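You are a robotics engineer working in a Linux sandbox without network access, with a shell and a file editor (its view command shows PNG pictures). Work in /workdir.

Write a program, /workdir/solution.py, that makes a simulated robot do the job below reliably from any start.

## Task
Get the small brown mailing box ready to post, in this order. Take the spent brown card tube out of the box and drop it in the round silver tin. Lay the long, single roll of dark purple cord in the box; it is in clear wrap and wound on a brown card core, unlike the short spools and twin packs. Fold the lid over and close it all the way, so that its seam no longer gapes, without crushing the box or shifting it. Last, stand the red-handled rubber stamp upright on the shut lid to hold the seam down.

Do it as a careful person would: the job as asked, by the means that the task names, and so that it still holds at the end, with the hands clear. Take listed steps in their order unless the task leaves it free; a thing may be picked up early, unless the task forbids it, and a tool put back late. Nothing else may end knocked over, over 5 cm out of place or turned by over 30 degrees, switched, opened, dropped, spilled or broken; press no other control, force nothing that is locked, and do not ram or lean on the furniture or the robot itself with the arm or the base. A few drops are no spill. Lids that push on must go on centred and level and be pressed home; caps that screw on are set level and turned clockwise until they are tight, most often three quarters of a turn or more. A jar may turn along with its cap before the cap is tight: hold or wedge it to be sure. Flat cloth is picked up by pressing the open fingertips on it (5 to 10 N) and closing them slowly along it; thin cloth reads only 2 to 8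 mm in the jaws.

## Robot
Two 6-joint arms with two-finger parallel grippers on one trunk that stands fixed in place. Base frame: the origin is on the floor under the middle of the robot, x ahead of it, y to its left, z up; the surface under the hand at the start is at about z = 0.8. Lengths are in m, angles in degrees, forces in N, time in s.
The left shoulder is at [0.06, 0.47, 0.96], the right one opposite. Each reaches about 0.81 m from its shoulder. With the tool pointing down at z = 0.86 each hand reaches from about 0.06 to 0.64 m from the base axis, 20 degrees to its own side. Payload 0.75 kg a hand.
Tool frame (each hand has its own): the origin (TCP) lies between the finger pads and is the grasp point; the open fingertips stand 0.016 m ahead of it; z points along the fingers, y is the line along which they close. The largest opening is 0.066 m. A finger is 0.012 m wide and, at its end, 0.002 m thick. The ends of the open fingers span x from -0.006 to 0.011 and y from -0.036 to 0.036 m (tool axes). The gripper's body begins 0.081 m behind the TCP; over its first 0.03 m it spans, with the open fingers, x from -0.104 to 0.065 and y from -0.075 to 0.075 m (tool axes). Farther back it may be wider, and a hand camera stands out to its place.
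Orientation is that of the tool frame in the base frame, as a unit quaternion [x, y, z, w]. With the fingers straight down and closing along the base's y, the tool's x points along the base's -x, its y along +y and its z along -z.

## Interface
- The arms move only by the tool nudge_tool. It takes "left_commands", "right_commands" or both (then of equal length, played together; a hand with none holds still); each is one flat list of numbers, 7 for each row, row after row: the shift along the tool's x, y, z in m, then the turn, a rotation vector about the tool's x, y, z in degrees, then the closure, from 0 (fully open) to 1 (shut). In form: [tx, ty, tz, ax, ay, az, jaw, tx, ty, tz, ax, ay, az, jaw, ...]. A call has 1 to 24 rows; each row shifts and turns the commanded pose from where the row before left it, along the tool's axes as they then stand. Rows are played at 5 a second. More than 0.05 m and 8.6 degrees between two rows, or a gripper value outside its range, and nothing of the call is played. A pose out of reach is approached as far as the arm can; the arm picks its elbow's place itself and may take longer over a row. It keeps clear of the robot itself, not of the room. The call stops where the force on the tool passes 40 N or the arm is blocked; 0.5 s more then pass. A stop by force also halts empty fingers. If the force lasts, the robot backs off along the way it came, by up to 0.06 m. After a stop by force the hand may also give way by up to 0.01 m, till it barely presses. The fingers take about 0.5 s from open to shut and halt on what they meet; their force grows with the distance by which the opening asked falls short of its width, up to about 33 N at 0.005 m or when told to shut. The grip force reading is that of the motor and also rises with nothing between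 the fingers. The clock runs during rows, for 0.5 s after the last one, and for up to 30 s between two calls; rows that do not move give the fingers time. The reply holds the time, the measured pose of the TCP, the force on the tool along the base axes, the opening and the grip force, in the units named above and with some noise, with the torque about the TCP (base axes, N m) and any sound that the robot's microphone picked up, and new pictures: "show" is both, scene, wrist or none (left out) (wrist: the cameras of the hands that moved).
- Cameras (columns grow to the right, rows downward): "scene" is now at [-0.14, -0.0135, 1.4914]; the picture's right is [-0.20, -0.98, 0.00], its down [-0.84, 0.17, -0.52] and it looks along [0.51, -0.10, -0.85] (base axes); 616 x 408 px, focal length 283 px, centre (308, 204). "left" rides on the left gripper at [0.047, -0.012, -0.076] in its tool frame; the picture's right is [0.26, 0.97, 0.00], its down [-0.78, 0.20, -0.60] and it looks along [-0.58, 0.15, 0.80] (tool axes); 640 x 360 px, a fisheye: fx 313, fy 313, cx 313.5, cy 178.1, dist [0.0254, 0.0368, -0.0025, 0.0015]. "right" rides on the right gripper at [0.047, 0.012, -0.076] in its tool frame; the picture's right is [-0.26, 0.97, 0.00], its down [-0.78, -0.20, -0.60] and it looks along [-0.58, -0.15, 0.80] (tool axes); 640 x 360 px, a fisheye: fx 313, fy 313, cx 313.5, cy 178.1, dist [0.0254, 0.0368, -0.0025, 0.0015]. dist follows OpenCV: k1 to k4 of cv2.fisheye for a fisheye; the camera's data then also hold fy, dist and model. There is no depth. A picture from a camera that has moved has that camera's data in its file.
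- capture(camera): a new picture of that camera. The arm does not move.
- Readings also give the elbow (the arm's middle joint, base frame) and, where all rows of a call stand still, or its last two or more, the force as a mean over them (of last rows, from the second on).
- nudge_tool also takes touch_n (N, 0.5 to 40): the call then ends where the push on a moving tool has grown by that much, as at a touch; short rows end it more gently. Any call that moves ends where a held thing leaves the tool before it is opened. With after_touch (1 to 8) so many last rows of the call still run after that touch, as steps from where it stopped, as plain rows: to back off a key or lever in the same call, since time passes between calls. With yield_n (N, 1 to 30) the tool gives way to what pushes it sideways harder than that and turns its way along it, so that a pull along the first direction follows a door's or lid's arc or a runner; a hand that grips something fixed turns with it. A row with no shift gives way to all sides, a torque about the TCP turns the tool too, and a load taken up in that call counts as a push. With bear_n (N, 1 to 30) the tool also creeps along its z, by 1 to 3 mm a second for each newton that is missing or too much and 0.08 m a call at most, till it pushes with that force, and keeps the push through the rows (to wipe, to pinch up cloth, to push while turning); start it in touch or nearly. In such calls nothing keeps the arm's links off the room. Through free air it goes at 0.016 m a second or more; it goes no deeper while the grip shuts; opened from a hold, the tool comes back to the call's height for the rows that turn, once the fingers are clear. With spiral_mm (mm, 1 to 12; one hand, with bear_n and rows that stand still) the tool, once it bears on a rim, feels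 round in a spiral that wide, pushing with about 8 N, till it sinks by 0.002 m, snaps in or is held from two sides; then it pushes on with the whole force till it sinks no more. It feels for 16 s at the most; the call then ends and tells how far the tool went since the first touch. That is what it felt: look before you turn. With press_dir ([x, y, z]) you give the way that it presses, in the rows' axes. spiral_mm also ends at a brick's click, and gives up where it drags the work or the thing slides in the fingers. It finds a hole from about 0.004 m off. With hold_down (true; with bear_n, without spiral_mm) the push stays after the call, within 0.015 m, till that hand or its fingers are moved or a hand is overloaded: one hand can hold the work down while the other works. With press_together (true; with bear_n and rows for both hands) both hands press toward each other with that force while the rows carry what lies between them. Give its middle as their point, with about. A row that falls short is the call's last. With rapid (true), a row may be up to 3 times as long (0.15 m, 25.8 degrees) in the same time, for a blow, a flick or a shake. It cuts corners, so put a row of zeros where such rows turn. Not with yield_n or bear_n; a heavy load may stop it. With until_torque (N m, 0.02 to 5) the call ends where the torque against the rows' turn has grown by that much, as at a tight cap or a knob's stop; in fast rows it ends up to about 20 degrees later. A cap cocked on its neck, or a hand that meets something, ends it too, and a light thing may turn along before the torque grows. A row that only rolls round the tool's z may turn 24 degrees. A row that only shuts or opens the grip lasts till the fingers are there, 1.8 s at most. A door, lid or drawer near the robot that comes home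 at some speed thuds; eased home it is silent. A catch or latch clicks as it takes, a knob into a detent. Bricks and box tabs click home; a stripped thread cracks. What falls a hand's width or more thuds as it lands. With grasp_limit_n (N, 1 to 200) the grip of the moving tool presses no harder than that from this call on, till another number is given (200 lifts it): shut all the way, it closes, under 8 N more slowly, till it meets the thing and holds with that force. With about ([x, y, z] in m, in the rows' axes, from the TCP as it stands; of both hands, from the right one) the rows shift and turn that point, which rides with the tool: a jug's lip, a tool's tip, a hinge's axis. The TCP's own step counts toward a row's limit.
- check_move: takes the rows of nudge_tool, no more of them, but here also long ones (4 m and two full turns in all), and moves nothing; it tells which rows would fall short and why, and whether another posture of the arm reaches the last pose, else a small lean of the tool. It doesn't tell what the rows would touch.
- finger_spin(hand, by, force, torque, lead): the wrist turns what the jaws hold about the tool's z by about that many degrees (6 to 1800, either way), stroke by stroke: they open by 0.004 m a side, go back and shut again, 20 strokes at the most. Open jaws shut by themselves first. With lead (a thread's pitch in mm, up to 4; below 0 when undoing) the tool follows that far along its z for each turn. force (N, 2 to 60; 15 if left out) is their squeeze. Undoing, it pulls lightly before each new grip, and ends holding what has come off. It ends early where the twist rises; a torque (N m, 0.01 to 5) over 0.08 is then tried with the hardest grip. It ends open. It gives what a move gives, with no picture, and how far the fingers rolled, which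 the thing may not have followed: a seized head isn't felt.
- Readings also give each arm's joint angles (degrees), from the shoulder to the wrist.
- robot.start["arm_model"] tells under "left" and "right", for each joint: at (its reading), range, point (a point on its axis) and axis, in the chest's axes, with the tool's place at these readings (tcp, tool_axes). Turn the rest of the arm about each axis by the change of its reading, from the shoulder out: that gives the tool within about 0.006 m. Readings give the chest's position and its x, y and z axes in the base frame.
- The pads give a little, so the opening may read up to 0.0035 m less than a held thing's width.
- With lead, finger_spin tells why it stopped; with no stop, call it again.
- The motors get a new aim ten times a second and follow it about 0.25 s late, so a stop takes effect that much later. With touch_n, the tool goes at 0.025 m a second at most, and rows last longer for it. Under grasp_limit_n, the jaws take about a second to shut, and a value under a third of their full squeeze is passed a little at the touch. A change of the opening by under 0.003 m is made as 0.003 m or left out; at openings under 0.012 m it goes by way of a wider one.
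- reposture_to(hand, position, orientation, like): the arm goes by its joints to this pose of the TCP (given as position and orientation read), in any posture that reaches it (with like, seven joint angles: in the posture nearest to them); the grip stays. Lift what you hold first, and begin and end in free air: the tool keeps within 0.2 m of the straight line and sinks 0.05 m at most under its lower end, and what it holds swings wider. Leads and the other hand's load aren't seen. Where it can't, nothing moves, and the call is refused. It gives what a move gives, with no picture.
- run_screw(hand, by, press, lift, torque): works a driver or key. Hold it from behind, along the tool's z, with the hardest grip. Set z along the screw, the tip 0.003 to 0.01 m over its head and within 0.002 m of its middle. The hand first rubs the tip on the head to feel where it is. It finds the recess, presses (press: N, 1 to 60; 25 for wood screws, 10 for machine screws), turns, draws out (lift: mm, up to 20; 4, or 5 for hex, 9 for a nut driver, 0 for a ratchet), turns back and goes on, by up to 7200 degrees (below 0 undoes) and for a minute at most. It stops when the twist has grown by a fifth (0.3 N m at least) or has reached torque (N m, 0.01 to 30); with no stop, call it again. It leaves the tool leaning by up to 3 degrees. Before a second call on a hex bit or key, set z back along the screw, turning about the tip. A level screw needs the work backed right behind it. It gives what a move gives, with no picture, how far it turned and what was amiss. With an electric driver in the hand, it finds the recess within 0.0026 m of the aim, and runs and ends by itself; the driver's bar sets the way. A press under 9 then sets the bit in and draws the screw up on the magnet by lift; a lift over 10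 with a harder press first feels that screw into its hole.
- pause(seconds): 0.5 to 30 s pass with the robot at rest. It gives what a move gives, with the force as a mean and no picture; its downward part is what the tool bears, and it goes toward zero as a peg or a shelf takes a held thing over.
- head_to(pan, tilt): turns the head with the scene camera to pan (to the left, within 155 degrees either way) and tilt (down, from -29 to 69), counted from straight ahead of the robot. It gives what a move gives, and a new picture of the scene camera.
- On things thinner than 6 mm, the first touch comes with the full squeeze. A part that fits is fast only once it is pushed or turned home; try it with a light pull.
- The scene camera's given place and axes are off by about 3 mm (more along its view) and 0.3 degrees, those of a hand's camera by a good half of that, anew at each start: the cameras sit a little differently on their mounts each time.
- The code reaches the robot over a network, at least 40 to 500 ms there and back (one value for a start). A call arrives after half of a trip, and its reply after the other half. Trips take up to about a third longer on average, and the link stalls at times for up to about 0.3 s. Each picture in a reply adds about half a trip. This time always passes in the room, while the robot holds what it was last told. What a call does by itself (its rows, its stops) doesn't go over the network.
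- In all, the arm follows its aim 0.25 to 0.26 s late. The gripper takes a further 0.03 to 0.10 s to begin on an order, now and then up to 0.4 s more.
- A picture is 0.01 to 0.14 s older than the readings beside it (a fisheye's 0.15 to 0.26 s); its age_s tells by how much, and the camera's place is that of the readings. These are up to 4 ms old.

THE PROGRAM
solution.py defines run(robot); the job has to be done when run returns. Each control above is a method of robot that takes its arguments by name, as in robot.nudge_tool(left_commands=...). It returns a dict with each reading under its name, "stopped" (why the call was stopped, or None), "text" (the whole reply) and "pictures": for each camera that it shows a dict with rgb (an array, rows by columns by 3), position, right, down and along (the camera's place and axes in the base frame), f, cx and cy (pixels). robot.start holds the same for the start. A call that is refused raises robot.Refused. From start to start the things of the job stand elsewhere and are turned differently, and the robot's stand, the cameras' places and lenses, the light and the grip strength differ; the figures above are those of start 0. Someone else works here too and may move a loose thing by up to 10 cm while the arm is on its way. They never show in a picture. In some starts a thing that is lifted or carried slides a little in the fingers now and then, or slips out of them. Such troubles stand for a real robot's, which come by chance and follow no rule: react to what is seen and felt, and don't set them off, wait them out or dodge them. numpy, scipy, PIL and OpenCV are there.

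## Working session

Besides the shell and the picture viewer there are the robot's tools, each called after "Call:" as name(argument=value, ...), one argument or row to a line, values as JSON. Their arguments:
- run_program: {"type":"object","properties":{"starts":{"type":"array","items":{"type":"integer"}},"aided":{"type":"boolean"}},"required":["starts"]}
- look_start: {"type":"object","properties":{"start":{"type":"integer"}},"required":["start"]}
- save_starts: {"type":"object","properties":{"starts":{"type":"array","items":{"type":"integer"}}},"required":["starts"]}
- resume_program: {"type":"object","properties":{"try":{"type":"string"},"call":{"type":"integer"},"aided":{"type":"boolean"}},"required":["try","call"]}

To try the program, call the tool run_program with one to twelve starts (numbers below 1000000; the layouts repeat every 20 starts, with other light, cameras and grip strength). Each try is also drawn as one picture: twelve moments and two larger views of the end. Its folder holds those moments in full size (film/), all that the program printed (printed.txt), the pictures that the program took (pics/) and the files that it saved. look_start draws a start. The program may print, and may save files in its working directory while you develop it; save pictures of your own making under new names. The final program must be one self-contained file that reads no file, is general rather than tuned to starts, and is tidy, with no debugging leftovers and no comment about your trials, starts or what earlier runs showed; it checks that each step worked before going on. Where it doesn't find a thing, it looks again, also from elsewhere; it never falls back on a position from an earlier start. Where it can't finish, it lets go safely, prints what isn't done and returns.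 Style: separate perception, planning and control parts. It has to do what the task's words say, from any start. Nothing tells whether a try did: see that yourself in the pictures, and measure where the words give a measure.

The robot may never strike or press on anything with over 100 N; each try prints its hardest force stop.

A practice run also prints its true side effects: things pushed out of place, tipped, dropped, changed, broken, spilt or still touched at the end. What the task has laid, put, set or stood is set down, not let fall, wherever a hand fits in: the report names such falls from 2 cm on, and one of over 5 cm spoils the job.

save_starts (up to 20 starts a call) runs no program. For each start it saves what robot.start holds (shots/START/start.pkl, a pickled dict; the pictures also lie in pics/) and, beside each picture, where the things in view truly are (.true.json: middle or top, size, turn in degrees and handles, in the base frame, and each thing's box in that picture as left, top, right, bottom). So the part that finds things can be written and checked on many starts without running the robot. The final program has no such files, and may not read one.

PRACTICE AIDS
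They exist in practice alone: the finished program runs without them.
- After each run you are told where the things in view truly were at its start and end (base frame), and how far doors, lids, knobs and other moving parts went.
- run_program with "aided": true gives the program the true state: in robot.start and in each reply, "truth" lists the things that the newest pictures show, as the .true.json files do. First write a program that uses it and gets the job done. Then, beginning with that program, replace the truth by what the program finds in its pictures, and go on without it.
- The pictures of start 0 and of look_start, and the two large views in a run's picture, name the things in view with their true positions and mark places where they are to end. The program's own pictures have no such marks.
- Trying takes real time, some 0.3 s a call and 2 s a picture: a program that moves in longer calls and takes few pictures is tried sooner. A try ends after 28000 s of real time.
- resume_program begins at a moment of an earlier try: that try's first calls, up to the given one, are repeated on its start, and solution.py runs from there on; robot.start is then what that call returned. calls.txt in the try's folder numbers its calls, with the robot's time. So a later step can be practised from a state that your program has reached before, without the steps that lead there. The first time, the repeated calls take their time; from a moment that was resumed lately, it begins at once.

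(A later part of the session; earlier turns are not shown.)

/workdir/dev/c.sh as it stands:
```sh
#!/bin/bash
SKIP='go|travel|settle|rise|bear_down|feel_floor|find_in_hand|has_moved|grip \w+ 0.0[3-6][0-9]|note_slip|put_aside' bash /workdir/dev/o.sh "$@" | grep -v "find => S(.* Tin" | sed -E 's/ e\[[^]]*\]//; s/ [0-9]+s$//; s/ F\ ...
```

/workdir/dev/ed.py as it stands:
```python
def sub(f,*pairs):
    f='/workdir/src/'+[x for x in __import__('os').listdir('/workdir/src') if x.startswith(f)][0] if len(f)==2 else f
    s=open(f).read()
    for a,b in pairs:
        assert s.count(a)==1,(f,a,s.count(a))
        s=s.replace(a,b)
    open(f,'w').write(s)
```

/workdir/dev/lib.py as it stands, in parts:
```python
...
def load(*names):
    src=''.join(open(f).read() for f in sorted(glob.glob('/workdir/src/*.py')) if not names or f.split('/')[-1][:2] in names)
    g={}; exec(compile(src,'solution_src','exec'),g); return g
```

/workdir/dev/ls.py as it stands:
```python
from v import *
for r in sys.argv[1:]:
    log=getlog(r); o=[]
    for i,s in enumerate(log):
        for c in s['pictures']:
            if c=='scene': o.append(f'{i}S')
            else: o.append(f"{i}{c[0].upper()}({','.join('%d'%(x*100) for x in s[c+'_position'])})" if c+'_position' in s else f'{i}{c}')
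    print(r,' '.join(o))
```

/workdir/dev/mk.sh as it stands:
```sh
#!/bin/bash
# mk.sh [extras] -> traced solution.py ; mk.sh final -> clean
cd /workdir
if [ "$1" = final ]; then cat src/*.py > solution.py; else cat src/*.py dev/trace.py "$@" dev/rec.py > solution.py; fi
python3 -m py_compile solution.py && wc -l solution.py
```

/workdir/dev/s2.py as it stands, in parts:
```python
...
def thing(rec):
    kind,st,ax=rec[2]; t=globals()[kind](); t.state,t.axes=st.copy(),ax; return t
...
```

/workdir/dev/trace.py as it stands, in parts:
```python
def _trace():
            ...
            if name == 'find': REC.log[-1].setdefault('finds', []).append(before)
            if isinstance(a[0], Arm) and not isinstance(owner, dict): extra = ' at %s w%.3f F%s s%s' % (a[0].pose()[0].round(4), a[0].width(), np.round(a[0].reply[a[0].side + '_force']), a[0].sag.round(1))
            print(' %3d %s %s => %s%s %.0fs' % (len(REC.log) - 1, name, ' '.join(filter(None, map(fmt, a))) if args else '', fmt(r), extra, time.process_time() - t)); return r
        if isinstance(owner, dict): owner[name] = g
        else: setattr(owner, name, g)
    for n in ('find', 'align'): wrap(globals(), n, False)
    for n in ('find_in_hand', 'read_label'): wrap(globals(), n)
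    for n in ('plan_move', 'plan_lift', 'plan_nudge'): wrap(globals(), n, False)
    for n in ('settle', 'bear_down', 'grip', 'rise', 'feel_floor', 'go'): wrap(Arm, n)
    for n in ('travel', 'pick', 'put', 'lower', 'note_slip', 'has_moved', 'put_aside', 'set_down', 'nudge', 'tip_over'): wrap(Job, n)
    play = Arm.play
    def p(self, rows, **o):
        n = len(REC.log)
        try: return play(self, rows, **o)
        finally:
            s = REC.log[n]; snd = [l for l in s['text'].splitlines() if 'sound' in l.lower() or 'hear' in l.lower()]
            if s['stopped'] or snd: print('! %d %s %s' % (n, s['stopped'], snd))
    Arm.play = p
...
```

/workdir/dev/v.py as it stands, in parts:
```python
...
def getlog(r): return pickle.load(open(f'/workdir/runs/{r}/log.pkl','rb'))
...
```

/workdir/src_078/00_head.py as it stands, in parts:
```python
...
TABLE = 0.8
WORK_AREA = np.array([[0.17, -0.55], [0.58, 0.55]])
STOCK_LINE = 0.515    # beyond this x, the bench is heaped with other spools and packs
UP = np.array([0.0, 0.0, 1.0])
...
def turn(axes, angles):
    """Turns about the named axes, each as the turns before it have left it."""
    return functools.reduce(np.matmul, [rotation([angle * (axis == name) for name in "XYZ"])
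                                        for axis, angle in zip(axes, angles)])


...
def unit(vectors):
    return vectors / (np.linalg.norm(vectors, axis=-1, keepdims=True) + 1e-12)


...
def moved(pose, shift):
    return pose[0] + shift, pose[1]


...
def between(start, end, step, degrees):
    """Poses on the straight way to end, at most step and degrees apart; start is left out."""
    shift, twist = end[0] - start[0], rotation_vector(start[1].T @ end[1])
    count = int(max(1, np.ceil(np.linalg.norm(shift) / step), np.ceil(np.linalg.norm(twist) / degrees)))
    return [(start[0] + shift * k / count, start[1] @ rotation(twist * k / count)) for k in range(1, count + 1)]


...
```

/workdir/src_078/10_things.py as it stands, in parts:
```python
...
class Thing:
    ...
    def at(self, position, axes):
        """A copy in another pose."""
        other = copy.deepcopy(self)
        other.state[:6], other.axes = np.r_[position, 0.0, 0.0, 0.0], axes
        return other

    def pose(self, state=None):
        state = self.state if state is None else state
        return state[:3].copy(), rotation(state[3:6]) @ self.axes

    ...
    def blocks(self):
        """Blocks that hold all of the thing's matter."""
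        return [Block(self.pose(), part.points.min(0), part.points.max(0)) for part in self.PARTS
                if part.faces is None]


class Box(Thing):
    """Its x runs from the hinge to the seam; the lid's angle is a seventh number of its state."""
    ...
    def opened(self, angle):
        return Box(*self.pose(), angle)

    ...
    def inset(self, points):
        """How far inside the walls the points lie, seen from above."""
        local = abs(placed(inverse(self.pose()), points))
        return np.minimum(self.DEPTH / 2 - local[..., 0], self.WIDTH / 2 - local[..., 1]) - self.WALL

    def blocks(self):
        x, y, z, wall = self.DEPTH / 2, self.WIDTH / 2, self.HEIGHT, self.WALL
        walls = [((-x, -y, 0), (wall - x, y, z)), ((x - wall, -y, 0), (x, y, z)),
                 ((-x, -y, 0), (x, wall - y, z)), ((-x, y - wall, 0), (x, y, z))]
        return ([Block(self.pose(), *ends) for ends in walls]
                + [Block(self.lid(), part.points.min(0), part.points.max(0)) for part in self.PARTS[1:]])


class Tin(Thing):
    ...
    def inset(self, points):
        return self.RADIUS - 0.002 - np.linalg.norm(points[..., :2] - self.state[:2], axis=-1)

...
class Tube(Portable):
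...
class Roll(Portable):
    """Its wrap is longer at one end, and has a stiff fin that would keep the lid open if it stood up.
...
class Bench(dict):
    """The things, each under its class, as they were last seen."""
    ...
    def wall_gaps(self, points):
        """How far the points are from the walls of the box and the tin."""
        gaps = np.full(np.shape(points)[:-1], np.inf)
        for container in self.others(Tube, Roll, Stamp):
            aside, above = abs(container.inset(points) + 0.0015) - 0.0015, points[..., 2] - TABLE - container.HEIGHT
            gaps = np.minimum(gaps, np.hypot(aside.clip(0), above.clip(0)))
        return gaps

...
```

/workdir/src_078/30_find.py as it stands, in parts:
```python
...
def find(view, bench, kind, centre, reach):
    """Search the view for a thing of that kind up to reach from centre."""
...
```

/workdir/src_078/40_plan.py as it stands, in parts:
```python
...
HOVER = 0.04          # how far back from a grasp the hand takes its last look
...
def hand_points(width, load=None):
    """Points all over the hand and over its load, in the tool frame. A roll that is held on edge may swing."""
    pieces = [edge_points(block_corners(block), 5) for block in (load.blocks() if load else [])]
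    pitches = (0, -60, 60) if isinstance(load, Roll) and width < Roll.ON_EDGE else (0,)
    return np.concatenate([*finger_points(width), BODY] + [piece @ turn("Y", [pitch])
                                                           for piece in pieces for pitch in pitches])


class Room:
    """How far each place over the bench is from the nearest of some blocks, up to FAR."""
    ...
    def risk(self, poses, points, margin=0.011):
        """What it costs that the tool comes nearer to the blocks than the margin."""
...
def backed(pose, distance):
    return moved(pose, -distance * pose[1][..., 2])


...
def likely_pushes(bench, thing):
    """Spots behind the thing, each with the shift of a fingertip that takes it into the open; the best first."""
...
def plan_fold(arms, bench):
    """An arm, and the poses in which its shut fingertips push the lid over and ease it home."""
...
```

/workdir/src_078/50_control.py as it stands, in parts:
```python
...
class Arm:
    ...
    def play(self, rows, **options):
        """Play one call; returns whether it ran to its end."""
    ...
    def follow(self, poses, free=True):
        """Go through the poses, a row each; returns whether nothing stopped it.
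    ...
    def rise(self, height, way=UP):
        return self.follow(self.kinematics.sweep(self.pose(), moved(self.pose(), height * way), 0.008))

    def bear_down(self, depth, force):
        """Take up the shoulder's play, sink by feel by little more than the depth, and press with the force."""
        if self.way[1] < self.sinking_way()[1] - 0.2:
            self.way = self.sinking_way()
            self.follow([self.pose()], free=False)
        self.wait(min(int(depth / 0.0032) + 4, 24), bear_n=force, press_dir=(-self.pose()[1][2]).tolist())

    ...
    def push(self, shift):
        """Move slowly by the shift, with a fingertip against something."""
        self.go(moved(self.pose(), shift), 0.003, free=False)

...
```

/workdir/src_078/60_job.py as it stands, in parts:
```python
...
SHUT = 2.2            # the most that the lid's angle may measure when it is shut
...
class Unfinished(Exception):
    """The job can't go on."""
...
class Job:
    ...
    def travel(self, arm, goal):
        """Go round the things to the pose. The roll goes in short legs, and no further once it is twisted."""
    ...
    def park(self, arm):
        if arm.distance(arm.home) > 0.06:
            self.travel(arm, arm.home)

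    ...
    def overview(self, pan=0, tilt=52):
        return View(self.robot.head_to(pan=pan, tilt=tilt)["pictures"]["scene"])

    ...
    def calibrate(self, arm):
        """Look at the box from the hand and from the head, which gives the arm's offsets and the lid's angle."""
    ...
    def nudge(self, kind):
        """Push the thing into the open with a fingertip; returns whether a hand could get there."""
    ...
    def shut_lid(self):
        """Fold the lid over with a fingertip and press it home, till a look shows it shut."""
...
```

View /workdir/dev/m.png

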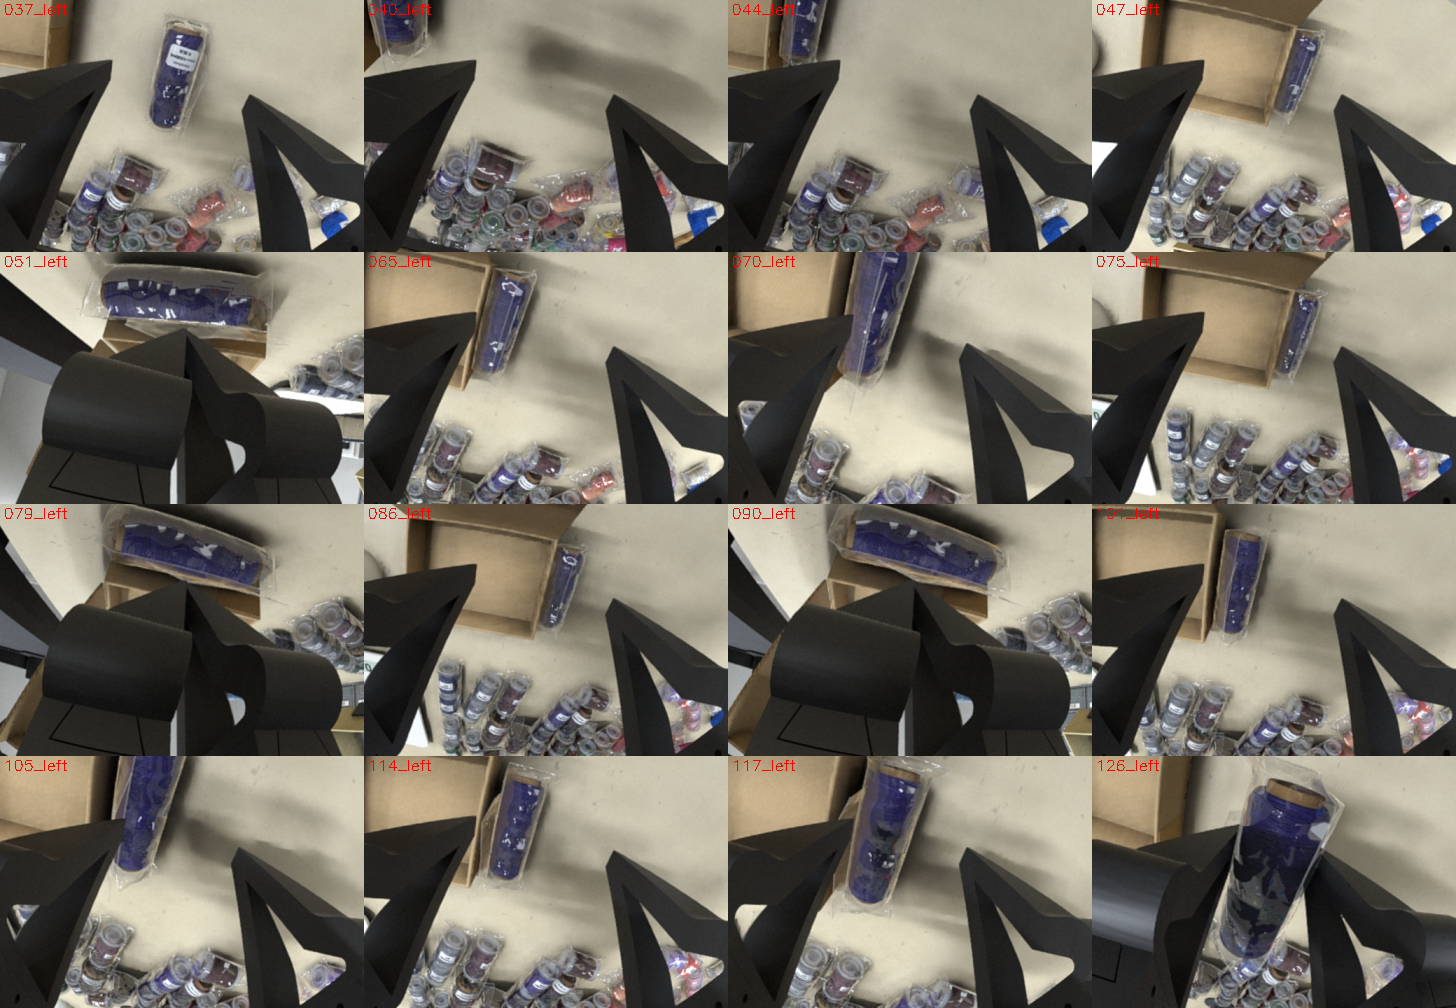

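```bash
cd /workdir; sed -n 24,42p runs/081_start385/calls.txt | tr '\n' ';'; echo; cat dev/ed.py; cat dev/drop3.py | head -60; cat dev/lib.py; cat dev/o.sh
```

```text
24 70.4 s head_to;25 72.2 s head_to;26 74.2 s nudge_tool;27 75.4 s nudge_tool;28 76.3 s nudge_tool;29 85.2 s nudge_tool;30 86.0 s nudge_tool;31 93.2 s nudge_tool;32 94.0 s nudge_tool;33 95.3 s head_to;34 97.1 s head_to;35 98.8 s nudge_tool;36 99.7 s nudge_tool;37 105.0 s nudge_tool;38 105.9 s nudge_tool;39 115.8 s nudge_tool;40 120.9 s nudge_tool;41 121.7 s nudge_tool;42 123.2 s nudge_tool;
def sub(f,*pairs):
    f='/workdir/src/'+[x for x in __import__('os').listdir('/workdir/src') if x.startswith(f)][0] if len(f)==2 else f
    s=open(f).read()
    for a,b in pairs:
        assert s.count(a)==1,(f,a,s.count(a))
        s=s.replace(a,b)
    open(f,'w').write(s)


# practice only: let go over the box, to rehearse the recovery
def _drops():
    lower, state = Job.lower, {}
    def l(self, arm, release, goal):
        if type(arm.load) is Roll and goal.landmark is Box and not state:
            state['done'] = True
            rng = np.random.default_rng(int(abs(self.robot.start['left_position'][0] * 1e4 + self.robot.start['right_joint angles'][0] * 77)))
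            arm.go(moved(arm.pose(), np.r_[rng.uniform(-0.006, 0.008), rng.uniform(-0.004, 0.022), 0]))
            width = arm.width() + 0.012; load, arm.load = arm.load, None
            arm.grip(width); arm.wait(3); arm.load = load
            print(' %3d DROP at %s' % (len(REC.log) - 1, arm.pose()[0].round(3)))
            raise Slipped
        return lower(self, arm, release, goal)
    Job.lower = l
    def do(self):
        self.survey()
        for name, step in list(self.steps)[:3]:
            step(); self.steps = [s for s in self.steps if s[0] != name]
    Job.do = do
_drops()
import glob
def load(*names):
    src=''.join(open(f).read() for f in sorted(glob.glob('/workdir/src/*.py')) if not names or f.split('/')[-1][:2] in names)
    g={}; exec(compile(src,'solution_src','exec'),g); return g
#!/bin/bash
# o.sh run [from [to]] : compact trace
awk -v a=${2:-0} -v b=${3:-9999} '{n=($1=="!")?$2:$1} (n+0>=a && n+0<=b) || n !~ /^[0-9]+$/' /workdir/runs/$1/out.txt | grep -v -E "^ *[0-9]+ (${SKIP:-go|grip . 0.066|XX}) " | sed -E 's/ +/ /g; s/=> None //; s/ 0s$//; s/\[ /[/g; s/ \]/]/g; s/([^0-9])0\.([0-9])/\1.\2/g; s/\. / /g; s/\.\]/]/g; s/left/L/g; s/right/R/g' | cut -c1-170
```

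```bash
cd /workdir/dev; cat > e7.py <<'EOF'
from ed import sub
sub('40',
('''def plan_nudge(arms, bench, thing):
    """An arm, the pose in which its shut fingertips stand behind the thing, and their shift; or None."""
    room, points, options = Room(bench.blocks(type(thing))), hand_points(0), []
    points = points[points[:, 2] < 0.005]
    for rank, (tip, shift) in enumerate(likely_pushes(bench, thing)):
''','''def likely_slides(bench, roll):
    """The same for a roll that lies along the outside of the box, where a finger in the gap would shove the box.

    It is pushed at one end till its middle is past the corner. A roll that lies free gets no such pushes.
    """
    middle, axis, balls = roll.pose()[0], unit(roll.pose()[1][:, 2] * [1, 1, 0]), roll.balls()
    girth = middle + np.outer(np.linspace(-0.034, 0.034, 35), np.cross(UP, axis))      # of the roll, fin and fingers
    if bench[Box].inset(middle) > 0 or middle[2] > TABLE + 2 * Roll.RADIUS or bench.wall_gaps(girth).min() > 0.002:
        return []
    tightest, pushes = min(bench.wall_gaps(balls).min(), Roll.RADIUS) - 0.003, []
    for end, angle in itertools.product((axis, -axis), (0, 5, -5, 10, -10)):
        shifts = np.outer(np.arange(0.02, 0.13, 0.005), turn("Z", [angle]) @ end)
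        unhindered = np.minimum.accumulate(bench.wall_gaps(balls + shifts[:, None]).min(1)) > tightest
        for shift in shifts[unhindered & (bench.wall_gaps(girth + shifts[:, None]).min(1) > 0.015)][:1]:
            ahead = (balls + shift)[:, 0].max() + Roll.RADIUS
            cost = np.linalg.norm(shift) + 0.003 * abs(angle) + 2 * max(ahead - STOCK_LINE, 0) - 0.4 * shift[0]
            pushes.append((cost, middle - 0.08 * end - 0.003 * UP, shift + 0.026 * end))
    return [push[1:] for push in sorted(pushes, key=lambda push: push[0])[:4]]


def plan_nudge(arms, bench, thing, pushes):
    """An arm, the pose in which its shut fingertips stand behind the thing, and their shift; or None."""
    room, points, options = Room(bench.blocks(type(thing))), hand_points(0), []
    points = points[points[:, 2] < 0.005]
    for rank, (tip, shift) in enumerate(pushes):
'''),
('''            return room.risk([pose, backed(pose, HOVER / 2), backed(pose, HOVER), moved(pose, shift)], points)
''','''            stroke = between(pose, moved(pose, shift), 0.025, 1)
            return room.risk([pose, backed(pose, HOVER / 2), backed(pose, HOVER), *stroke], points)
'''))
sub('50',
('''    def grip(self, width, force=15.0):''','''    def drag(self, shift, force):
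        """Move by the shift while bearing down, so that what is under the fingertips comes along."""
        axes = self.pose()[1]
        self.play([[*shift @ axes / 12, 0, 0, 0]] * 12, bear_n=force, press_dir=(-axes[2]).tolist())

    def grip(self, width, force=15.0):'''))
sub('60',
('''DANGLING = ''','''ASTRAY = 0.012        # how far the box may measure from its place
SHOVE = 0.04          # a box that moves further between two looks has been moved by someone else
DANGLING = '''),
('''        self.robot, self.bench, self.calibrations = robot, Bench(), {}
''','''        self.robot, self.bench, self.calibrations = robot, Bench(), {}
        self.drift = np.zeros(3)      # how far the hands have shifted the box
'''),
('''            self.bench[kind] = before.at(*sighting.thing.pose())
        return''','''            self.bench[kind] = before.at(*sighting.thing.pose())
        shift = self.bench[kind].pose()[0] - before.pose()[0]
        if kind is Box and np.linalg.norm(shift) < SHOVE:
            self.drift += shift * [1, 1, 0]
        return'''),
('''    def nudge(self, kind):
        """Push the thing into the open with a fingertip; returns whether a hand could get there."""
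        plan = plan_nudge(self.arms, self.bench, self.bench[kind])
''','''    def nudge(self, kind, pushes):
        """Get the thing into the open by one of the pushes; returns whether a hand could get there."""
        plan = pushes and plan_nudge(self.arms, self.bench, self.bench[kind], pushes)
'''),
('''            plan = (plan_lift if there else plan_move)(self.arms, self.bench, thing, goal)
            if not plan.arm or misses > 2:
                if not self.nudge(kind) and not there:
''','''            if kind is Roll and tries < 10 and self.nudge(kind, likely_slides(self.bench, thing)):
                upside_down = False
                continue
            plan = (plan_lift if there else plan_move)(self.arms, self.bench, thing, goal)
            if not plan.arm or misses > 2:
                if not self.nudge(kind, likely_pushes(self.bench, thing)) and not there:
'''),
('''    def shut_lid(self):
        """Fold the lid over with a fingertip and press it home, till a look shows it shut."""
        for force in (4, 6, 8):
            arm, stroke = plan_fold(self.arms, self.bench)
            if not arm:
                raise Unfinished("no hand can get at the lid")
            arm.grip(0, 5)
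            self.travel(arm, stroke[0])
            if arm.follow(stroke, free=False):
                arm.bear_down(0.006, force)
            self.bench[Box] = self.bench[Box].opened(0)
            arm.rise(0.04)
            self.calibrate(arm)
            from_head = find(self.overview(), self.bench, Box, self.bench[Box].middle(), 0.01).thing
            if (self.bench[Box].angle + from_head.angle) / 2 < SHUT:
                return
        raise Unfinished("the lid would not shut")
''','''    def shut_lid(self):
        """Press the lid till a look shows it shut, and draw the box back to its place if the hands have shifted it."""
        if not any(self.press_lid(force) for force in (4, 6, 8)):
            raise Unfinished("the lid would not shut")
        for _ in range(4):
            if self.box_astray():
                self.press_lid(5, -unit(self.drift) * min(np.linalg.norm(self.drift), 0.75 * SHOVE))

    def box_astray(self):
        return np.linalg.norm(self.drift) > ASTRAY
'''),
('''    # ---------------------------------------------------------------- the steps
''','''    def press_lid(self, force, shift=None):
        """Fold the lid over with a fingertip, press it home and drag it by any shift; returns whether it is shut."""
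        arm, stroke = plan_fold(self.arms, self.bench)
        if not arm:
            raise Unfinished("no hand can get at the lid")
        arm.grip(0, 5)
        self.travel(arm, stroke[0])
        if arm.follow(stroke, free=False):
            arm.bear_down(0.006, force)
            if shift is not None:
                arm.drag(shift, force)
        self.bench[Box] = self.bench[Box].opened(0)
        arm.rise(0.04)
        self.calibrate(arm)
        from_head = find(self.overview(), self.bench, Box, self.bench[Box].middle(), 0.01).thing
        return (self.bench[Box].angle + from_head.angle) / 2 < SHUT

    # ---------------------------------------------------------------- the steps
'''),
('''    print("Not done: " + "; ".join(name for name, _ in job.steps) + "." if job.steps else "The box is ready to post.")''',
'''    undone = [name for name, _ in job.steps] + (["leave the box in its place"] if job.box_astray() else [])
    print(f"Not done: {'; '.join(undone)}." if undone else "The box is ready to post.")'''))
EOF
python3 e7.py; cat > from_wall.py <<'EOF'


# practice only: begin at the roll's step with the tube already in the tin
def _only():
    init = Job.__init__
    def i(self, robot):
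        if 'arm_model' not in robot.start:
            import pickle
            robot.start['arm_model'] = pickle.load(open('/workdir/runs/073_start354/log.pkl', 'rb'))[0]['arm_model']
        init(self, robot)
        self.steps = self.steps[1:3]
    def s(self):
        for arm in self.arms:
            arm.rise(0.06); self.park(arm)
        view, middle = self.overview(), np.r_[WORK_AREA.mean(0), TABLE]
        for kind in (Box, Tin, Stamp): self.bench[kind] = find(view, self.bench, kind, middle, 1.0).thing
        self.bench[Tube] = Tube(self.bench[Tin].state[:3] + 0.025 * UP)
        self.bench[Roll] = Roll(self.bench[Box].pose()[0] + [0.02, 0.1, 0.015], turn("ZY", [0, 90]))
    Job.__init__, Job.survey = i, s
_only()
EOF
sed -i "s/'settle', 'bear_down', 'grip'/'settle', 'drag', 'bear_down', 'grip'/; s/'set_down', 'nudge', 'tip_over'/'set_down', 'nudge', 'tip_over', 'press_lid'/" trace.py
cd ..; bash dev/mk.sh dev/from_wall.py; awk 'length>120' src/*.py
```

```text
1939 solution.py
```

Call:
resume_program(
  try="081_start385",
  call=32,
  aided=true,
)

```text
start 385: the program ran to its end; ended at 347 s after 98 calls; force stops 0; side effects: none; picture: runs/082_start385/film.png
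truly, at the start (base frame, m): spent card core middle [0.39, 0.1, 0.825], turned -90.0 degrees; scrap tin top [0.412, -0.088, 0.804], turned -139.0 degrees; wrapped purple cone middle [0.444, 0.276, 0.815], turned -90.0 degrees; mailing box top [0.39, 0.1, 0.804], turned 90.0 degrees; mailing box lid middle [0.318, 0.1, 0.901], turned to 110.0 degrees (shut 0.0, open 115.0); rubber stamp middle [0.3, -0.183, 0.839], turned 72.0 degrees; mailing box top top [0.314, 0.1, 0.905], turned 90.0 degrees; scrap tin middle [0.412, -0.088, 0.825], turned -139.0 degrees; kraft mailing box middle [0.39, 0.1, 0.821], turned 90.0 degrees; whale-fall blue cord spool middle [0.603, 0.189, 0.922], turned -90.0 degrees; prussian blue cord spool middle [0.603, 0.218, 0.922], turned -90.0 degrees; jade blue cord spool middle [0.603, 0.159, 0.922], turned -90.0 degrees; iceland blue cord spool middle [0.603, 0.248, 0.922], turned -90.0 degrees; moonlight blue cord spool middle [0.632, 0.188, 0.956], turned -90.0 degrees; wave blue cord spool middle [0.632, 0.218, 0.956], turned -90.0 degrees; kraft sample tray middle [0.62, 0.18, 0.944], turned -90.0 degrees
truly, at the end (base frame, m): spent card core middle [0.417, -0.093, 0.825], turned -40.0 degrees; scrap tin top [0.412, -0.088, 0.804], turned -139.0 degrees; mailing box top [0.391, 0.091, 0.804], turned 87.0 degrees; mailing box lid middle [0.401, 0.091, 0.842], turned to -0.0 degrees (shut 0.0, open 115.0); rubber stamp middle [0.3, -0.183, 0.839], turned 72.0 degrees; mailing box top top [0.406, 0.09, 0.844], turned 87.0 degrees; sponge middle [0.32, -0.5, 0.816]; spray bottle trigger middle [0.388, -0.707, 1.025], turned to -0.0 degrees (shut 0.0, open 20.0); wrapped lilac spool middle [0.527, 0.391, 0.814], turned 174.0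 degrees; wrapped coral spool middle [0.538, 0.436, 0.814], turned 72.0 degrees; spray bottle middle [0.42, -0.725, 0.935], turned -30.0 degrees; wrapped ivory spool middle [0.554, 0.543, 0.814], turned 46.0 degrees; blossom twin pack middle [0.585, 0.489, 0.814], turned -52.0 degrees; empty bobbin middle [0.535, 0.645, 0.822], turned 110.0 degrees; red cord sample sachet middle [0.55, -0.465, 0.801], turned -86.0 degrees; green cord sample sachet middle [0.54, -0.545, 0.801], turned -96.0 degrees
truly, parts that move: mailing box lid turns from 0 (shut) to 115 (open) degrees: 110 at the start, -0 to 110.6 on the way, -0 at the end; bench scale tare button slides from 0 (shut) to 2 (open) mm: -0 at the start, -0 to -0 on the way, -0 at the end; spray bottle trigger turns from 0 (shut) to 20 (open) degrees: -0 at the start, -0 to -0 on the way, -0 at the end
! 90 None ['heard: thud']
The box is ready to post.
```

```bash
cd /workdir/dev; cp final_v4.py.txt ../solution.py; cat > tr.py <<'EOF'
from v import *
for r in sys.argv[1:]:
    log=getlog(r); last={}; out=[]
    for i,s in enumerate(log):
        for t in s.get('truth',[]):
            k={'wrapped purple cone':'R','kraft mailing box':'BOX'}.get(t['name'])
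            if k:
                c=np.r_[np.array(t['centre'])*1e3,t.get('yaw',0)].round().astype(int)
                if k not in last or abs(c-last[k]).max()>(1 if k=='BOX' else 3): out.append('%d%s%s'%(i,k,str(c.tolist()).replace(' ',''))); last[k]=c
    print(r,' '.join(out))
EOF
python3 tr.py 082_start385; bash c.sh 082_start385 5 98 | cut -c1-150; python3 ls.py 082_start385
```

```text
082_start385 0R[395,183,822,94] 0BOX[390,99,821,90] 25R[447,177,821,91] 25BOX[391,95,821,89] 26R[471,175,821,90] 40BOX[391,92,821,88] 41R[471,172,847,90] 42R[455,204,877,79] 43R[433,232,885,68] 46R[433,232,846,67] 47R[435,232,826,73] 48R[435,232,823,87] 49R[436,232,821,91] 54R[438,273,814,-95] 66R[438,267,817,-95] 67R[439,266,844,-95] 68R[438,263,844,-119] 69R[434,259,843,-144] 70R[430,260,843,-168] 71R[426,260,844,177] 72R[430,227,887,178] 73R[429,179,885,177] 74R[419,135,885,177] 75R[407,94,882,178] 78R[398,97,866,177] 79R[401,94,873,178] 81R[385,97,821,178]
 8 find => S(.96 Box[.3877 .1033] yaw 1.7 lid 110.3)
 8 align => S(.93 Box[.3879 .1028] yaw .9 lid 110.8) d[-4 6 0]
 10 align => S(.92 Box[.3877 .1029] yaw 1.3 lid 108.4) d[-0 -1 0]
 10 find => S(.48 Roll?[.3833 .1854 .8151] z[1 -.08 0])
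 12 find => S(.20 Roll?[.5653 .2356 .8152] z[-.65 .76 -0])
 13 find => S(.40 Roll?[.5657 .235 .8152] z[-.65 .76 -0])
 14 find => S(-.12 Roll?[.294 -.1893 .8152] z[.31 .95 0])
 16 find => S(.85 Roll?[.386 .1836 .8151] z[1 -.02 0])
 18 align => S(.82 Box[.3877 .103] yaw 1.0 lid 111.0) d[-1 -1 -1]
 18 find => S(.56 Roll?[.3851 .1866 .8151] z[1 -.03 0])
 18 read_label Roll?[.3851 .1866 .8151] z[1 -.03 0] => Roll?[.3851 .1866 .8151] z[-1 .03 -0]
 18 plan_nudge => (L ([.305 .203 .824] <90,-38,0>) [.096 -.003 0])
 19 grip L 0 at [.3675 .1513 .959] w.000
 21 align => S(.79 Roll?[.3852 .1874 .8151] z[-1 .05 -0]) d[-2 -7 4]
 27 nudge Roll => True
 28 find => S(.94 Box[.3896 .0975] yaw -.3 lid 111.0)
 32 align => S(.84 Box[.3896 .0975] yaw -.6 lid 110.0) d[-0 -2 0]
 32 find => S(.82 Roll?[.4585 .181 .8178] z[-.99 .01 .13])
 32 read_label Roll?[.4585 .181 .8178] z[-.99 .01 .13] => Roll?[.4585 .181 .8178] z[.99 -.01 -.13]
 32 nudge Roll => False
 32 plan_move => T(10.6 L ([.46 .181 .827] <180,10,0>) -> ([.389 .098 .83] <-90,2,-8>) Box)
 36 align => S(.58 Roll?[.4585 .1809 .8178] z[.99 -.01 -.13]) d[1 1 -0]
 40 grip L 0 28.000 at [.459 .1812 .818] w.029
 41 pick L 0 => True
 51 set_down L [0 0 1]
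 51 put L <179,10,1> => True
 56 tip_over L
 57 find => S(.98 Box[.3894 .0964] yaw -1.6 lid 111.4)
 60 find => S(.81 Roll?[.4245 .2713 .8152] z[-1 .05 0])
 60 read_label Roll?[.4245 .2713 .8152] z[-1 .05 0] => Roll^[.4245 .2713 .8152] z[-1 .05 0]
 60 nudge Roll => False
 60 plan_move => T(9.4 L ([.424 .275 .824] <-3,2,-8>) -> ([.389 .109 .83] <-90,1,-8>) Box)
 62 align => S(.89 Roll^[.4247 .2713 .8152] z[-1 .06 0]) d[-1 -1 2]
 66 grip L 0 28.000 at [.4244 .274 .8216] w.045
 67 pick L 0 => True
 76 align => S(.04 Box[.3896 .0975] yaw -.7 lid 110.8) d[-1 -0 -3]
 77 find => S(.81 Box[.3901 .0969] yaw -1.5 lid 111.6)
 77 align => S(.04 Box[.3896 .0975] yaw -.7 lid 110.8) d[-1 -0 -3]
 81 lower L ([.386 .109 .827] <-90,1,-8>) => True
 83 put L <-90,1,-8> => True
 86 align => S(.97 Box[.3896 .098] yaw -1.3 lid 112.8) d[-2 -0 -1]
 86 find => S(.96 Roll^[.3772 .1131 .819] z[.01 1 0])
 86 read_label Roll^[.3772 .1131 .819] z[.01 1 0] => Roll^[.3772 .1131 .819] z[.01 1 0]
 87 grip L 0 5 at [.3804 .136 .9613] w.000
! 90 None ['heard: thud']
 96 find => S(.96 Box[.3913 .0929] yaw -2.6 lid -.3)
 96 align => S(.94 Box[.3911 .093] yaw -2.1 lid .5) d[3 -3 1]
 97 find => S(1.00 Box[.3913 .0929] yaw -2.6 lid -.3)
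 97 press_lid 4 => True
The box is ready to post.
082_start385 0L(42,26,85) 4S 7L(38,23,97) 8S 10L(36,14,95) 12S 13S 14S 16L(37,21,100) 18L(36,14,95) 21L(31,22,85) 28S 29S 32L(38,13,95) 36L(47,17,86) 44L(42,23,88) 57S 58S 60L(42,29,91) 62L(42,27,85) 76L(40,10,88) 77S 86L(38,12,95) 95L(39,22,97) 96S 97S
```

```bash
cd /workdir/dev; cat > e8.py <<'EOF'
from ed import sub
sub('40',
('''    for end, angle in itertools.product((axis, -axis), (0, 5, -5, 10, -10)):
        shifts = np.outer(np.arange(0.02, 0.13, 0.005), turn("Z", [angle]) @ end)
''','''    outward = unit(max(girth[[0, -1]], key=bench.wall_gaps) - middle)
    for end, slant in itertools.product((axis, -axis), (0.09, 0.0, 0.18)):
        way = unit(end + slant * outward)
        shifts = np.outer(np.arange(0.02, 0.13, 0.005), way)
'''),
('''            cost = np.linalg.norm(shift) + 0.003 * abs(angle) + 2 * max(ahead - STOCK_LINE, 0) - 0.4 * shift[0]
            pushes.append((cost, middle - 0.08 * end - 0.003 * UP, shift + 0.026 * end))
''','''            cost = shift @ way - 0.4 * shift[0] + 0.2 * abs(slant - 0.09) + 2 * max(ahead - STOCK_LINE, 0)
            pushes.append((cost, middle - 0.08 * way - 0.003 * UP, shift + 0.024 * way))
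'''))
EOF
python3 e8.py; cd ..; bash dev/mk.sh dev/from_wall.py; grep -n "head_to" runs/081_start385/calls.txt | tail -8 | tr '\n' ';'
```

```text
1941 solution.py
92:92 241.3 s head_to;93:93 243.0 s head_to;119:119 298.9 s head_to;120:120 300.7 s head_to;141:141 341.2 s head_to;158:158 386.9 s head_to;159:159 389.2 s head_to;164:164 400.5 s head_to;
```

Call:
resume_program(
  try="081_start385",
  call=32,
  aided=true,
)

```text
start 385: the program ran to its end; ended at 417 s after 125 calls; force stops 0; side effects: none; picture: runs/083_start385/film.png
truly, at the start (base frame, m): spent card core middle [0.39, 0.1, 0.825], turned -90.0 degrees; scrap tin top [0.412, -0.088, 0.804], turned -139.0 degrees; wrapped purple cone middle [0.444, 0.276, 0.815], turned -90.0 degrees; mailing box top [0.39, 0.1, 0.804], turned 90.0 degrees; mailing box lid middle [0.318, 0.1, 0.901], turned to 110.0 degrees (shut 0.0, open 115.0); rubber stamp middle [0.3, -0.183, 0.839], turned 72.0 degrees; mailing box top top [0.314, 0.1, 0.905], turned 90.0 degrees; scrap tin middle [0.412, -0.088, 0.825], turned -139.0 degrees; kraft mailing box middle [0.39, 0.1, 0.821], turned 90.0 degrees; whale-fall blue cord spool middle [0.603, 0.189, 0.922], turned -90.0 degrees; prussian blue cord spool middle [0.603, 0.218, 0.922], turned -90.0 degrees; jade blue cord spool middle [0.603, 0.159, 0.922], turned -90.0 degrees; iceland blue cord spool middle [0.603, 0.248, 0.922], turned -90.0 degrees; moonlight blue cord spool middle [0.632, 0.188, 0.956], turned -90.0 degrees; wave blue cord spool middle [0.632, 0.218, 0.956], turned -90.0 degrees; kraft sample tray middle [0.62, 0.18, 0.944], turned -90.0 degrees
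truly, at the end (base frame, m): spent card core middle [0.417, -0.093, 0.825], turned -40.0 degrees; scrap tin top [0.412, -0.088, 0.804], turned -139.0 degrees; mailing box top [0.391, 0.098, 0.804], turned 90.0 degrees; mailing box lid middle [0.4, 0.098, 0.842], turned to -0.0 degrees (shut 0.0, open 115.0); rubber stamp middle [0.3, -0.183, 0.839], turned 72.0 degrees; mailing box top top [0.406, 0.098, 0.844], turned 90.0 degrees; sponge middle [0.32, -0.5, 0.816]; spray bottle trigger middle [0.388, -0.707, 1.025], turned to -0.0 degrees (shut 0.0, open 20.0); wrapped lilac spool middle [0.527, 0.391, 0.814], turned 174.0 degrees; wrapped coral spool middle [0.538, 0.436, 0.814], turned 72.0 degrees; spray bottle middle [0.42, -0.725, 0.935], turned -30.0 degrees; wrapped ivory spool middle [0.554, 0.543, 0.814], turned 46.0 degrees; blossom twin pack middle [0.585, 0.489, 0.814], turned -52.0 degrees; red cord sample sachet middle [0.55, -0.465, 0.801], turned -86.0 degrees; green cord sample sachet middle [0.54, -0.545, 0.801], turned -96.0 degrees; clear pack of orange cord middle [0.587, 0.364, 0.815], turned -90.0 degrees
truly, parts that move: mailing box lid turns from 0 (shut) to 115 (open) degrees: 110 at the start, -0 to 110.3 on the way, -0 at the end; spray bottle trigger turns from 0 (shut) to 20 (open) degrees: -0 at the start, -0 to -0 on the way, -0 at the end
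The box is ready to post.
```

```bash
cd /workdir/dev; cp final_v4.py.txt ../solution.py; python3 tr.py 083_start385; bash c.sh 083_start385 18 118 | grep -v read_label | cut -c1-130; python3 ls.py 083_start385
```

```text
083_start385 0R[395,183,822,94] 0BOX[390,99,821,90] 26R[447,188,821,96] 27R[474,191,821,96] 50R[475,189,848,97] 51R[458,213,873,94] 52R[436,248,885,90] 55R[434,249,845,91] 56R[435,249,822,91] 62R[437,290,814,-94] 75R[437,286,815,-93] 76R[438,288,835,-91] 79R[438,289,821,-90] 81R[436,286,814,-91] 93R[435,279,817,-90] 94R[436,278,844,-91] 95R[435,274,843,-114] 96R[430,272,842,-137] 97R[427,271,843,-160] 98R[424,271,844,179] 99R[428,244,889,179] 100R[428,196,890,179] 101R[420,150,886,179] 102R[405,107,885,179] 103R[402,100,882,179] 106R[397,103,867,179] 108R[386,102,822,179] 110R[393,102,818,179]
 18 align => S(.97 Box[.3881 .1029] yaw 1.1 lid 111.1) d[-0 -1 -1]
 18 find => S(.55 Roll?[.3844 .1853 .815] z[1 -.05 -0])
 18 plan_nudge => (L ([.311 .186 .829] <-75,18,-24>) [.099 .004 0])
 19 grip L 0 at [.3709 .1559 .97] w.000
 22 align => S(.78 Roll?[.3845 .1862 .815] z[-1 .04 0]) d[1 -10 3]
 28 nudge Roll => True
 29 find => S(.97 Box[.3883 .1034] yaw 1.9 lid 109.6)
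 33 align => S(.78 Box[.3882 .1029] yaw 1.2 lid 110.4) d[-1 -1 1]
 33 find => S(.64 Roll?[.4607 .1984 .815] z[1 .08 -0])
 33 nudge Roll => False
 33 plan_move => T(10.6 L ([.461 .198 .824] <-175,2,0>) -> ([.387 .103 .83] <-88,2,-8>) Box)
 37 align => S(.50 Roll?[.4608 .1988 .815] z[-1 -.08 0]) d[-4 -9 -1]
 37 pick L 0 => False
 38 find => S(.99 Box[.3882 .1036] yaw 1.9 lid 109.7)
 42 align => S(.96 Box[.3879 .1033] yaw 1.1 lid 109.1) d[-0 1 -0]
 42 find => S(.54 Roll?[.4633 .1993 .8151] z[-1 -.07 0])
 42 nudge Roll => False
 42 plan_move => T(10.6 L ([.464 .199 .824] <-176,2,0>) -> ([.387 .103 .83] <-88,2,-8>) Box)
 45 align => S(.83 Roll?[.4632 .1992 .8151] z[1 .07 -0]) d[3 3 -0]
 49 grip L 0 28.000 at [.4655 .1996 .8172] w.028
 50 pick L 1 => True
 59 set_down L [0 0 1]
 59 put L <-175,2,1> => True
 64 tip_over L
 65 find => S(.99 Box[.3883 .1031] yaw 1.7 lid 110.2)
 68 find => S(.92 Roll?[.4234 .2878 .8151] z[-1 .04 0])
 68 nudge Roll => False
 68 plan_move => T(10.3 L ([.424 .291 .824] <-2,-6,-8>) -> ([.387 .113 .83] <-89,-6,-8>) Box)
 70 align => S(.88 Roll^[.4236 .2878 .8151] z[-1 .04 0]) d[-0 -0 2]
 75 grip L 0 28.000 at [.4247 .29 .8237] w.041
 77 pick L 0 => True
 77 put L <-89,-6,-8> => False
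 77 put L <-3,-6,-8> => False
 77 put L <-3,-6,-8> => False
 77 put L <-3,-6,-8> => False
 77 put L <-3,-6,-8> => False
 82 set_down L
 83 find => S(.98 Box[.3883 .1031] yaw 1.7 lid 110.2)
 87 find => S(.86 Roll^[.4228 .283 .8151] z[-1 -.03 0])
 87 nudge Roll => False
 87 plan_move => T(10.4 L ([.424 .286 .824] <2,-6,-8>) -> ([.387 .113 .83] <-89,-6,-8>) Box)
 89 align => S(.87 Roll^[.4229 .283 .8151] z[-1 -.02 0]) d[-0 -1 2]
 93 grip L 0 28.000 at [.4228 .2843 .8212] w.046
 94 pick L 0 => True
 104 align => S(.06 Box[.3882 .1026] yaw .8 lid 110.7) d[-0 7 -3]
 105 find => S(.84 Box[.3893 .1032] yaw 1.5 lid 110.7)
 105 align => S(.06 Box[.3882 .1026] yaw .8 lid 110.7) d[-0 7 -3]
 108 lower L ([.385 .114 .827] <-89,-6,-8>) => True
 110 put L <-89,-6,-8> => True
 113 align => S(.92 Box[.3882 .1031] yaw 1.2 lid 111.6) d[-1 -1 -1]
 113 find => S(.83 Roll^[.3849 .1163 .819] z[.02 1 0])
 114 grip L 0 5 at [.3803 .1378 .9618] w.000
The box is ready to post.
083_start385 0L(42,26,85) 4S 7L(38,23,97) 8S 10L(36,14,95) 12S 13S 14S 16L(37,21,100) 18L(37,15,96) 22L(32,19,86) 29S 30S 33L(38,13,95) 37L(46,19,85) 38S 39S 42L(45,14,95) 45L(46,19,86) 53L(42,24,88) 65S 66S 68L(42,30,91) 70L(43,29,86) 83S 84S 87L(42,29,93) 89L(43,28,85) 104L(40,10,88) 105S 113L(38,13,95) 122L(38,22,97) 123S 124S
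```

```bash
cd /workdir/dev; cat > from_shut.py <<'EOF'


# practice only: the lid is shut; draw the box back by made-up drifts
def _only():
    init = Job.__init__
    def i(self, robot):
        if 'arm_model' not in robot.start:
            import pickle
            robot.start['arm_model'] = pickle.load(open('/workdir/runs/073_start354/log.pkl', 'rb'))[0]['arm_model']
        init(self, robot)
    def do(self):
        for arm in self.arms:
            arm.rise(0.03); self.park(arm)
        view, middle = self.overview(), np.r_[WORK_AREA.mean(0), TABLE]
        self.bench[Box] = Box(np.array([0.39, 0.05, TABLE]), np.eye(3), 0.0)
        for kind in (Box, Tin, Stamp): self.bench[kind] = find(view, self.bench, kind, self.bench[Box].middle() if kind is Box else middle, 1.0).thing
        for arm in self.arms: self.calibrate(arm)
        for drift in DRIFTS:
            self.drift = np.r_[drift, 0.0]
            for _ in range(4):
                if self.box_astray():
                    self.press_lid(5, -unit(self.drift) * min(np.linalg.norm(self.drift), 0.75 * SHOVE))
                    print('DRIFT', drift, '->', self.drift.round(4))
    Job.__init__, Job.do = i, do
DRIFTS = [(0.001, -0.055), (0.02, 0.0), (-0.02, 0.0), (0, 0.025), (0.012, -0.012)]
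_only()
EOF
cd ..; bash dev/mk.sh dev/from_shut.py
```

```text
1947 solution.py
```

Call:
resume_program(
  try="081_start385",
  call=159,
  aided=true,
)

```text
start 385: the program ran to its end; ended at 642 s after 98 calls; force stops 0; side effects: none; picture: runs/084_start385/film.png
truly, at the start (base frame, m): spent card core middle [0.39, 0.1, 0.825], turned -90.0 degrees; scrap tin top [0.412, -0.088, 0.804], turned -139.0 degrees; wrapped purple cone middle [0.444, 0.276, 0.815], turned -90.0 degrees; mailing box top [0.39, 0.1, 0.804], turned 90.0 degrees; mailing box lid middle [0.318, 0.1, 0.901], turned to 110.0 degrees (shut 0.0, open 115.0); rubber stamp middle [0.3, -0.183, 0.839], turned 72.0 degrees; mailing box top top [0.314, 0.1, 0.905], turned 90.0 degrees; scrap tin middle [0.412, -0.088, 0.825], turned -139.0 degrees; kraft mailing box middle [0.39, 0.1, 0.821], turned 90.0 degrees; whale-fall blue cord spool middle [0.603, 0.189, 0.922], turned -90.0 degrees; prussian blue cord spool middle [0.603, 0.218, 0.922], turned -90.0 degrees; jade blue cord spool middle [0.603, 0.159, 0.922], turned -90.0 degrees; iceland blue cord spool middle [0.603, 0.248, 0.922], turned -90.0 degrees; moonlight blue cord spool middle [0.632, 0.188, 0.956], turned -90.0 degrees; wave blue cord spool middle [0.632, 0.218, 0.956], turned -90.0 degrees; kraft sample tray middle [0.62, 0.18, 0.944], turned -90.0 degrees
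truly, at the end (base frame, m): spent card core middle [0.417, -0.093, 0.825], turned -40.0 degrees; scrap tin top [0.412, -0.088, 0.804], turned -139.0 degrees; mailing box top [0.395, 0.075, 0.804], turned 86.0 degrees; mailing box lid middle [0.404, 0.074, 0.842], turned to -0.0 degrees (shut 0.0, open 115.0); rubber stamp middle [0.3, -0.183, 0.839], turned 72.0 degrees; mailing box top top [0.41, 0.074, 0.844], turned 86.0 degrees; sponge middle [0.32, -0.5, 0.816]; spray bottle trigger middle [0.388, -0.707, 1.025], turned to -0.0 degrees (shut 0.0, open 20.0); spray bottle middle [0.42, -0.725, 0.935], turned -30.0 degrees; wrapped lilac spool middle [0.527, 0.391, 0.814], turned 174.0 degrees; wrapped coral spool middle [0.538, 0.436, 0.814], turned 72.0 degrees; red cord sample sachet middle [0.55, -0.465, 0.801], turned -86.0 degrees; green cord sample sachet middle [0.54, -0.545, 0.801], turned -96.0 degrees; wrapped ivory spool middle [0.554, 0.543, 0.814], turned 46.0 degrees; empty bobbin middle [0.535, 0.645, 0.822], turned 110.0 degrees; blossom twin pack middle [0.585, 0.489, 0.814], turned -52.0 degrees
truly, parts that move: mailing box lid turns from 0 (shut) to 115 (open) degrees: 110 at the start, -0 to 111.5 on the way, -0 at the end; bench scale tare button slides from 0 (shut) to 2 (open) mm: -0 at the start, -0 to -0 on the way, -0 at the end; spray bottle trigger turns from 0 (shut) to 20 (open) degrees: -0 at the start, -0 to -0 on the way, -0 at the end
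DRIFT (0.001, -0.055) -> [-0.0002 -0.0353  0.    ]
DRIFT (0.001, -0.055) -> [ 0.0008 -0.0151  0.    ]
DRIFT (0.001, -0.055) -> [-0.001  -0.0068  0.    ]
DRIFT (0.02, 0.0) -> [ 0.0095 -0.      0.    ]
DRIFT (-0.02, 0.0) -> [-0.0043 -0.0051  0.    ]
DRIFT (0, 0.025) -> [0.0063 0.004  0.    ]
DRIFT (0.012, -0.012) -> [ 0.0058 -0.0051  0.    ]
Not done: drop the card tube in the tin; lay the roll of cord in the box; close the lid; stand the stamp on the lid.
```

```bash
cd /workdir/dev; cp final_v4.py.txt ../solution.py; python3 tr.py 084_start385 | tr ' ' '\n' | grep BOX | tr '\n' ' '; echo; grep -E "drag|bear_down|press_lid" ../runs/084_start385/out.txt | sed -E 's/ s\[.*//; s/=> None //' | cut -c1-130
```

```text
0BOX[392,45,821,86] 19BOX[391,65,821,86] 30BOX[392,85,821,86] 44BOX[391,92,821,86] 45BOX[390,94,821,86] 55BOX[380,94,821,86] 66BOX[395,89,821,86] 77BOX[401,68,821,86] 91BOX[396,74,821,86] 
  18 bear_down left 0.006 5 at [0.423  0.0448 0.8627] w0.000 F[ 4. -4. 10.]
  19 drag left [-0.001  0.03  -0.   ] 5 at [0.4204 0.0667 0.8626] w0.000 F[  9. -15.  10.]
  25 press_lid 5 [-0.001  0.03  -0.   ] => True 2s
  29 bear_down left 0.006 5 at [0.4217 0.069  0.8625] w0.000 F[-4.  4. 10.]
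  30 drag left [ 0.    0.03 -0.  ] 5 at [0.4214 0.0899 0.8624] w0.000 F[  9. -15.  11.]
  39 press_lid 5 [ 0.    0.03 -0.  ] => True 3s
  43 bear_down left 0.006 5 at [0.4223 0.0887 0.8621] w0.000 F[ 1. -2.  9.]
  44 drag left [-0.001  0.015 -0.   ] 5 at [0.4207 0.0952 0.8621] w0.000 F[ 10. -16.  10.]
  50 press_lid 5 [-0.001  0.015 -0.   ] => True 2s
  54 bear_down left 0.006 5 at [0.4222 0.0962 0.8628] w0.000 F[-2.  1. 10.]
  55 drag left [-0.02 -0.   -0.  ] 5 at [0.4108 0.0974 0.863 ] w0.000 F[14. -9. 10.]
  61 press_lid 5 [-0.02 -0.   -0.  ] => True 2s
  65 bear_down left 0.006 5 at [0.4106 0.0945 0.8629] w0.000 F[ 0. -0.  9.]
  66 drag left [ 0.02 -0.   -0.  ] 5 at [0.4252 0.0911 0.8624] w0.000 F[-14.   9.   9.]
  72 press_lid 5 [ 0.02 -0.   -0.  ] => True 2s
  76 bear_down left 0.006 5 at [0.4274 0.092  0.8625] w0.000 F[-1.  0. 10.]
  77 drag left [-0.    -0.025 -0.   ] 5 at [0.4325 0.072  0.8626] w0.000 F[-9. 15.  9.]
  86 press_lid 5 [-0.    -0.025 -0.   ] => True 3s
  90 bear_down left 0.006 5 at [0.4332 0.0692 0.8614] w0.000 F[ 1. -1.  9.]
  91 drag left [-0.012  0.012 -0.   ] 5 at [0.4261 0.0767 0.8612] w0.000 F[ 12. -15.  10.]
  97 press_lid 5 [-0.012  0.012 -0.   ] => True 2s
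```

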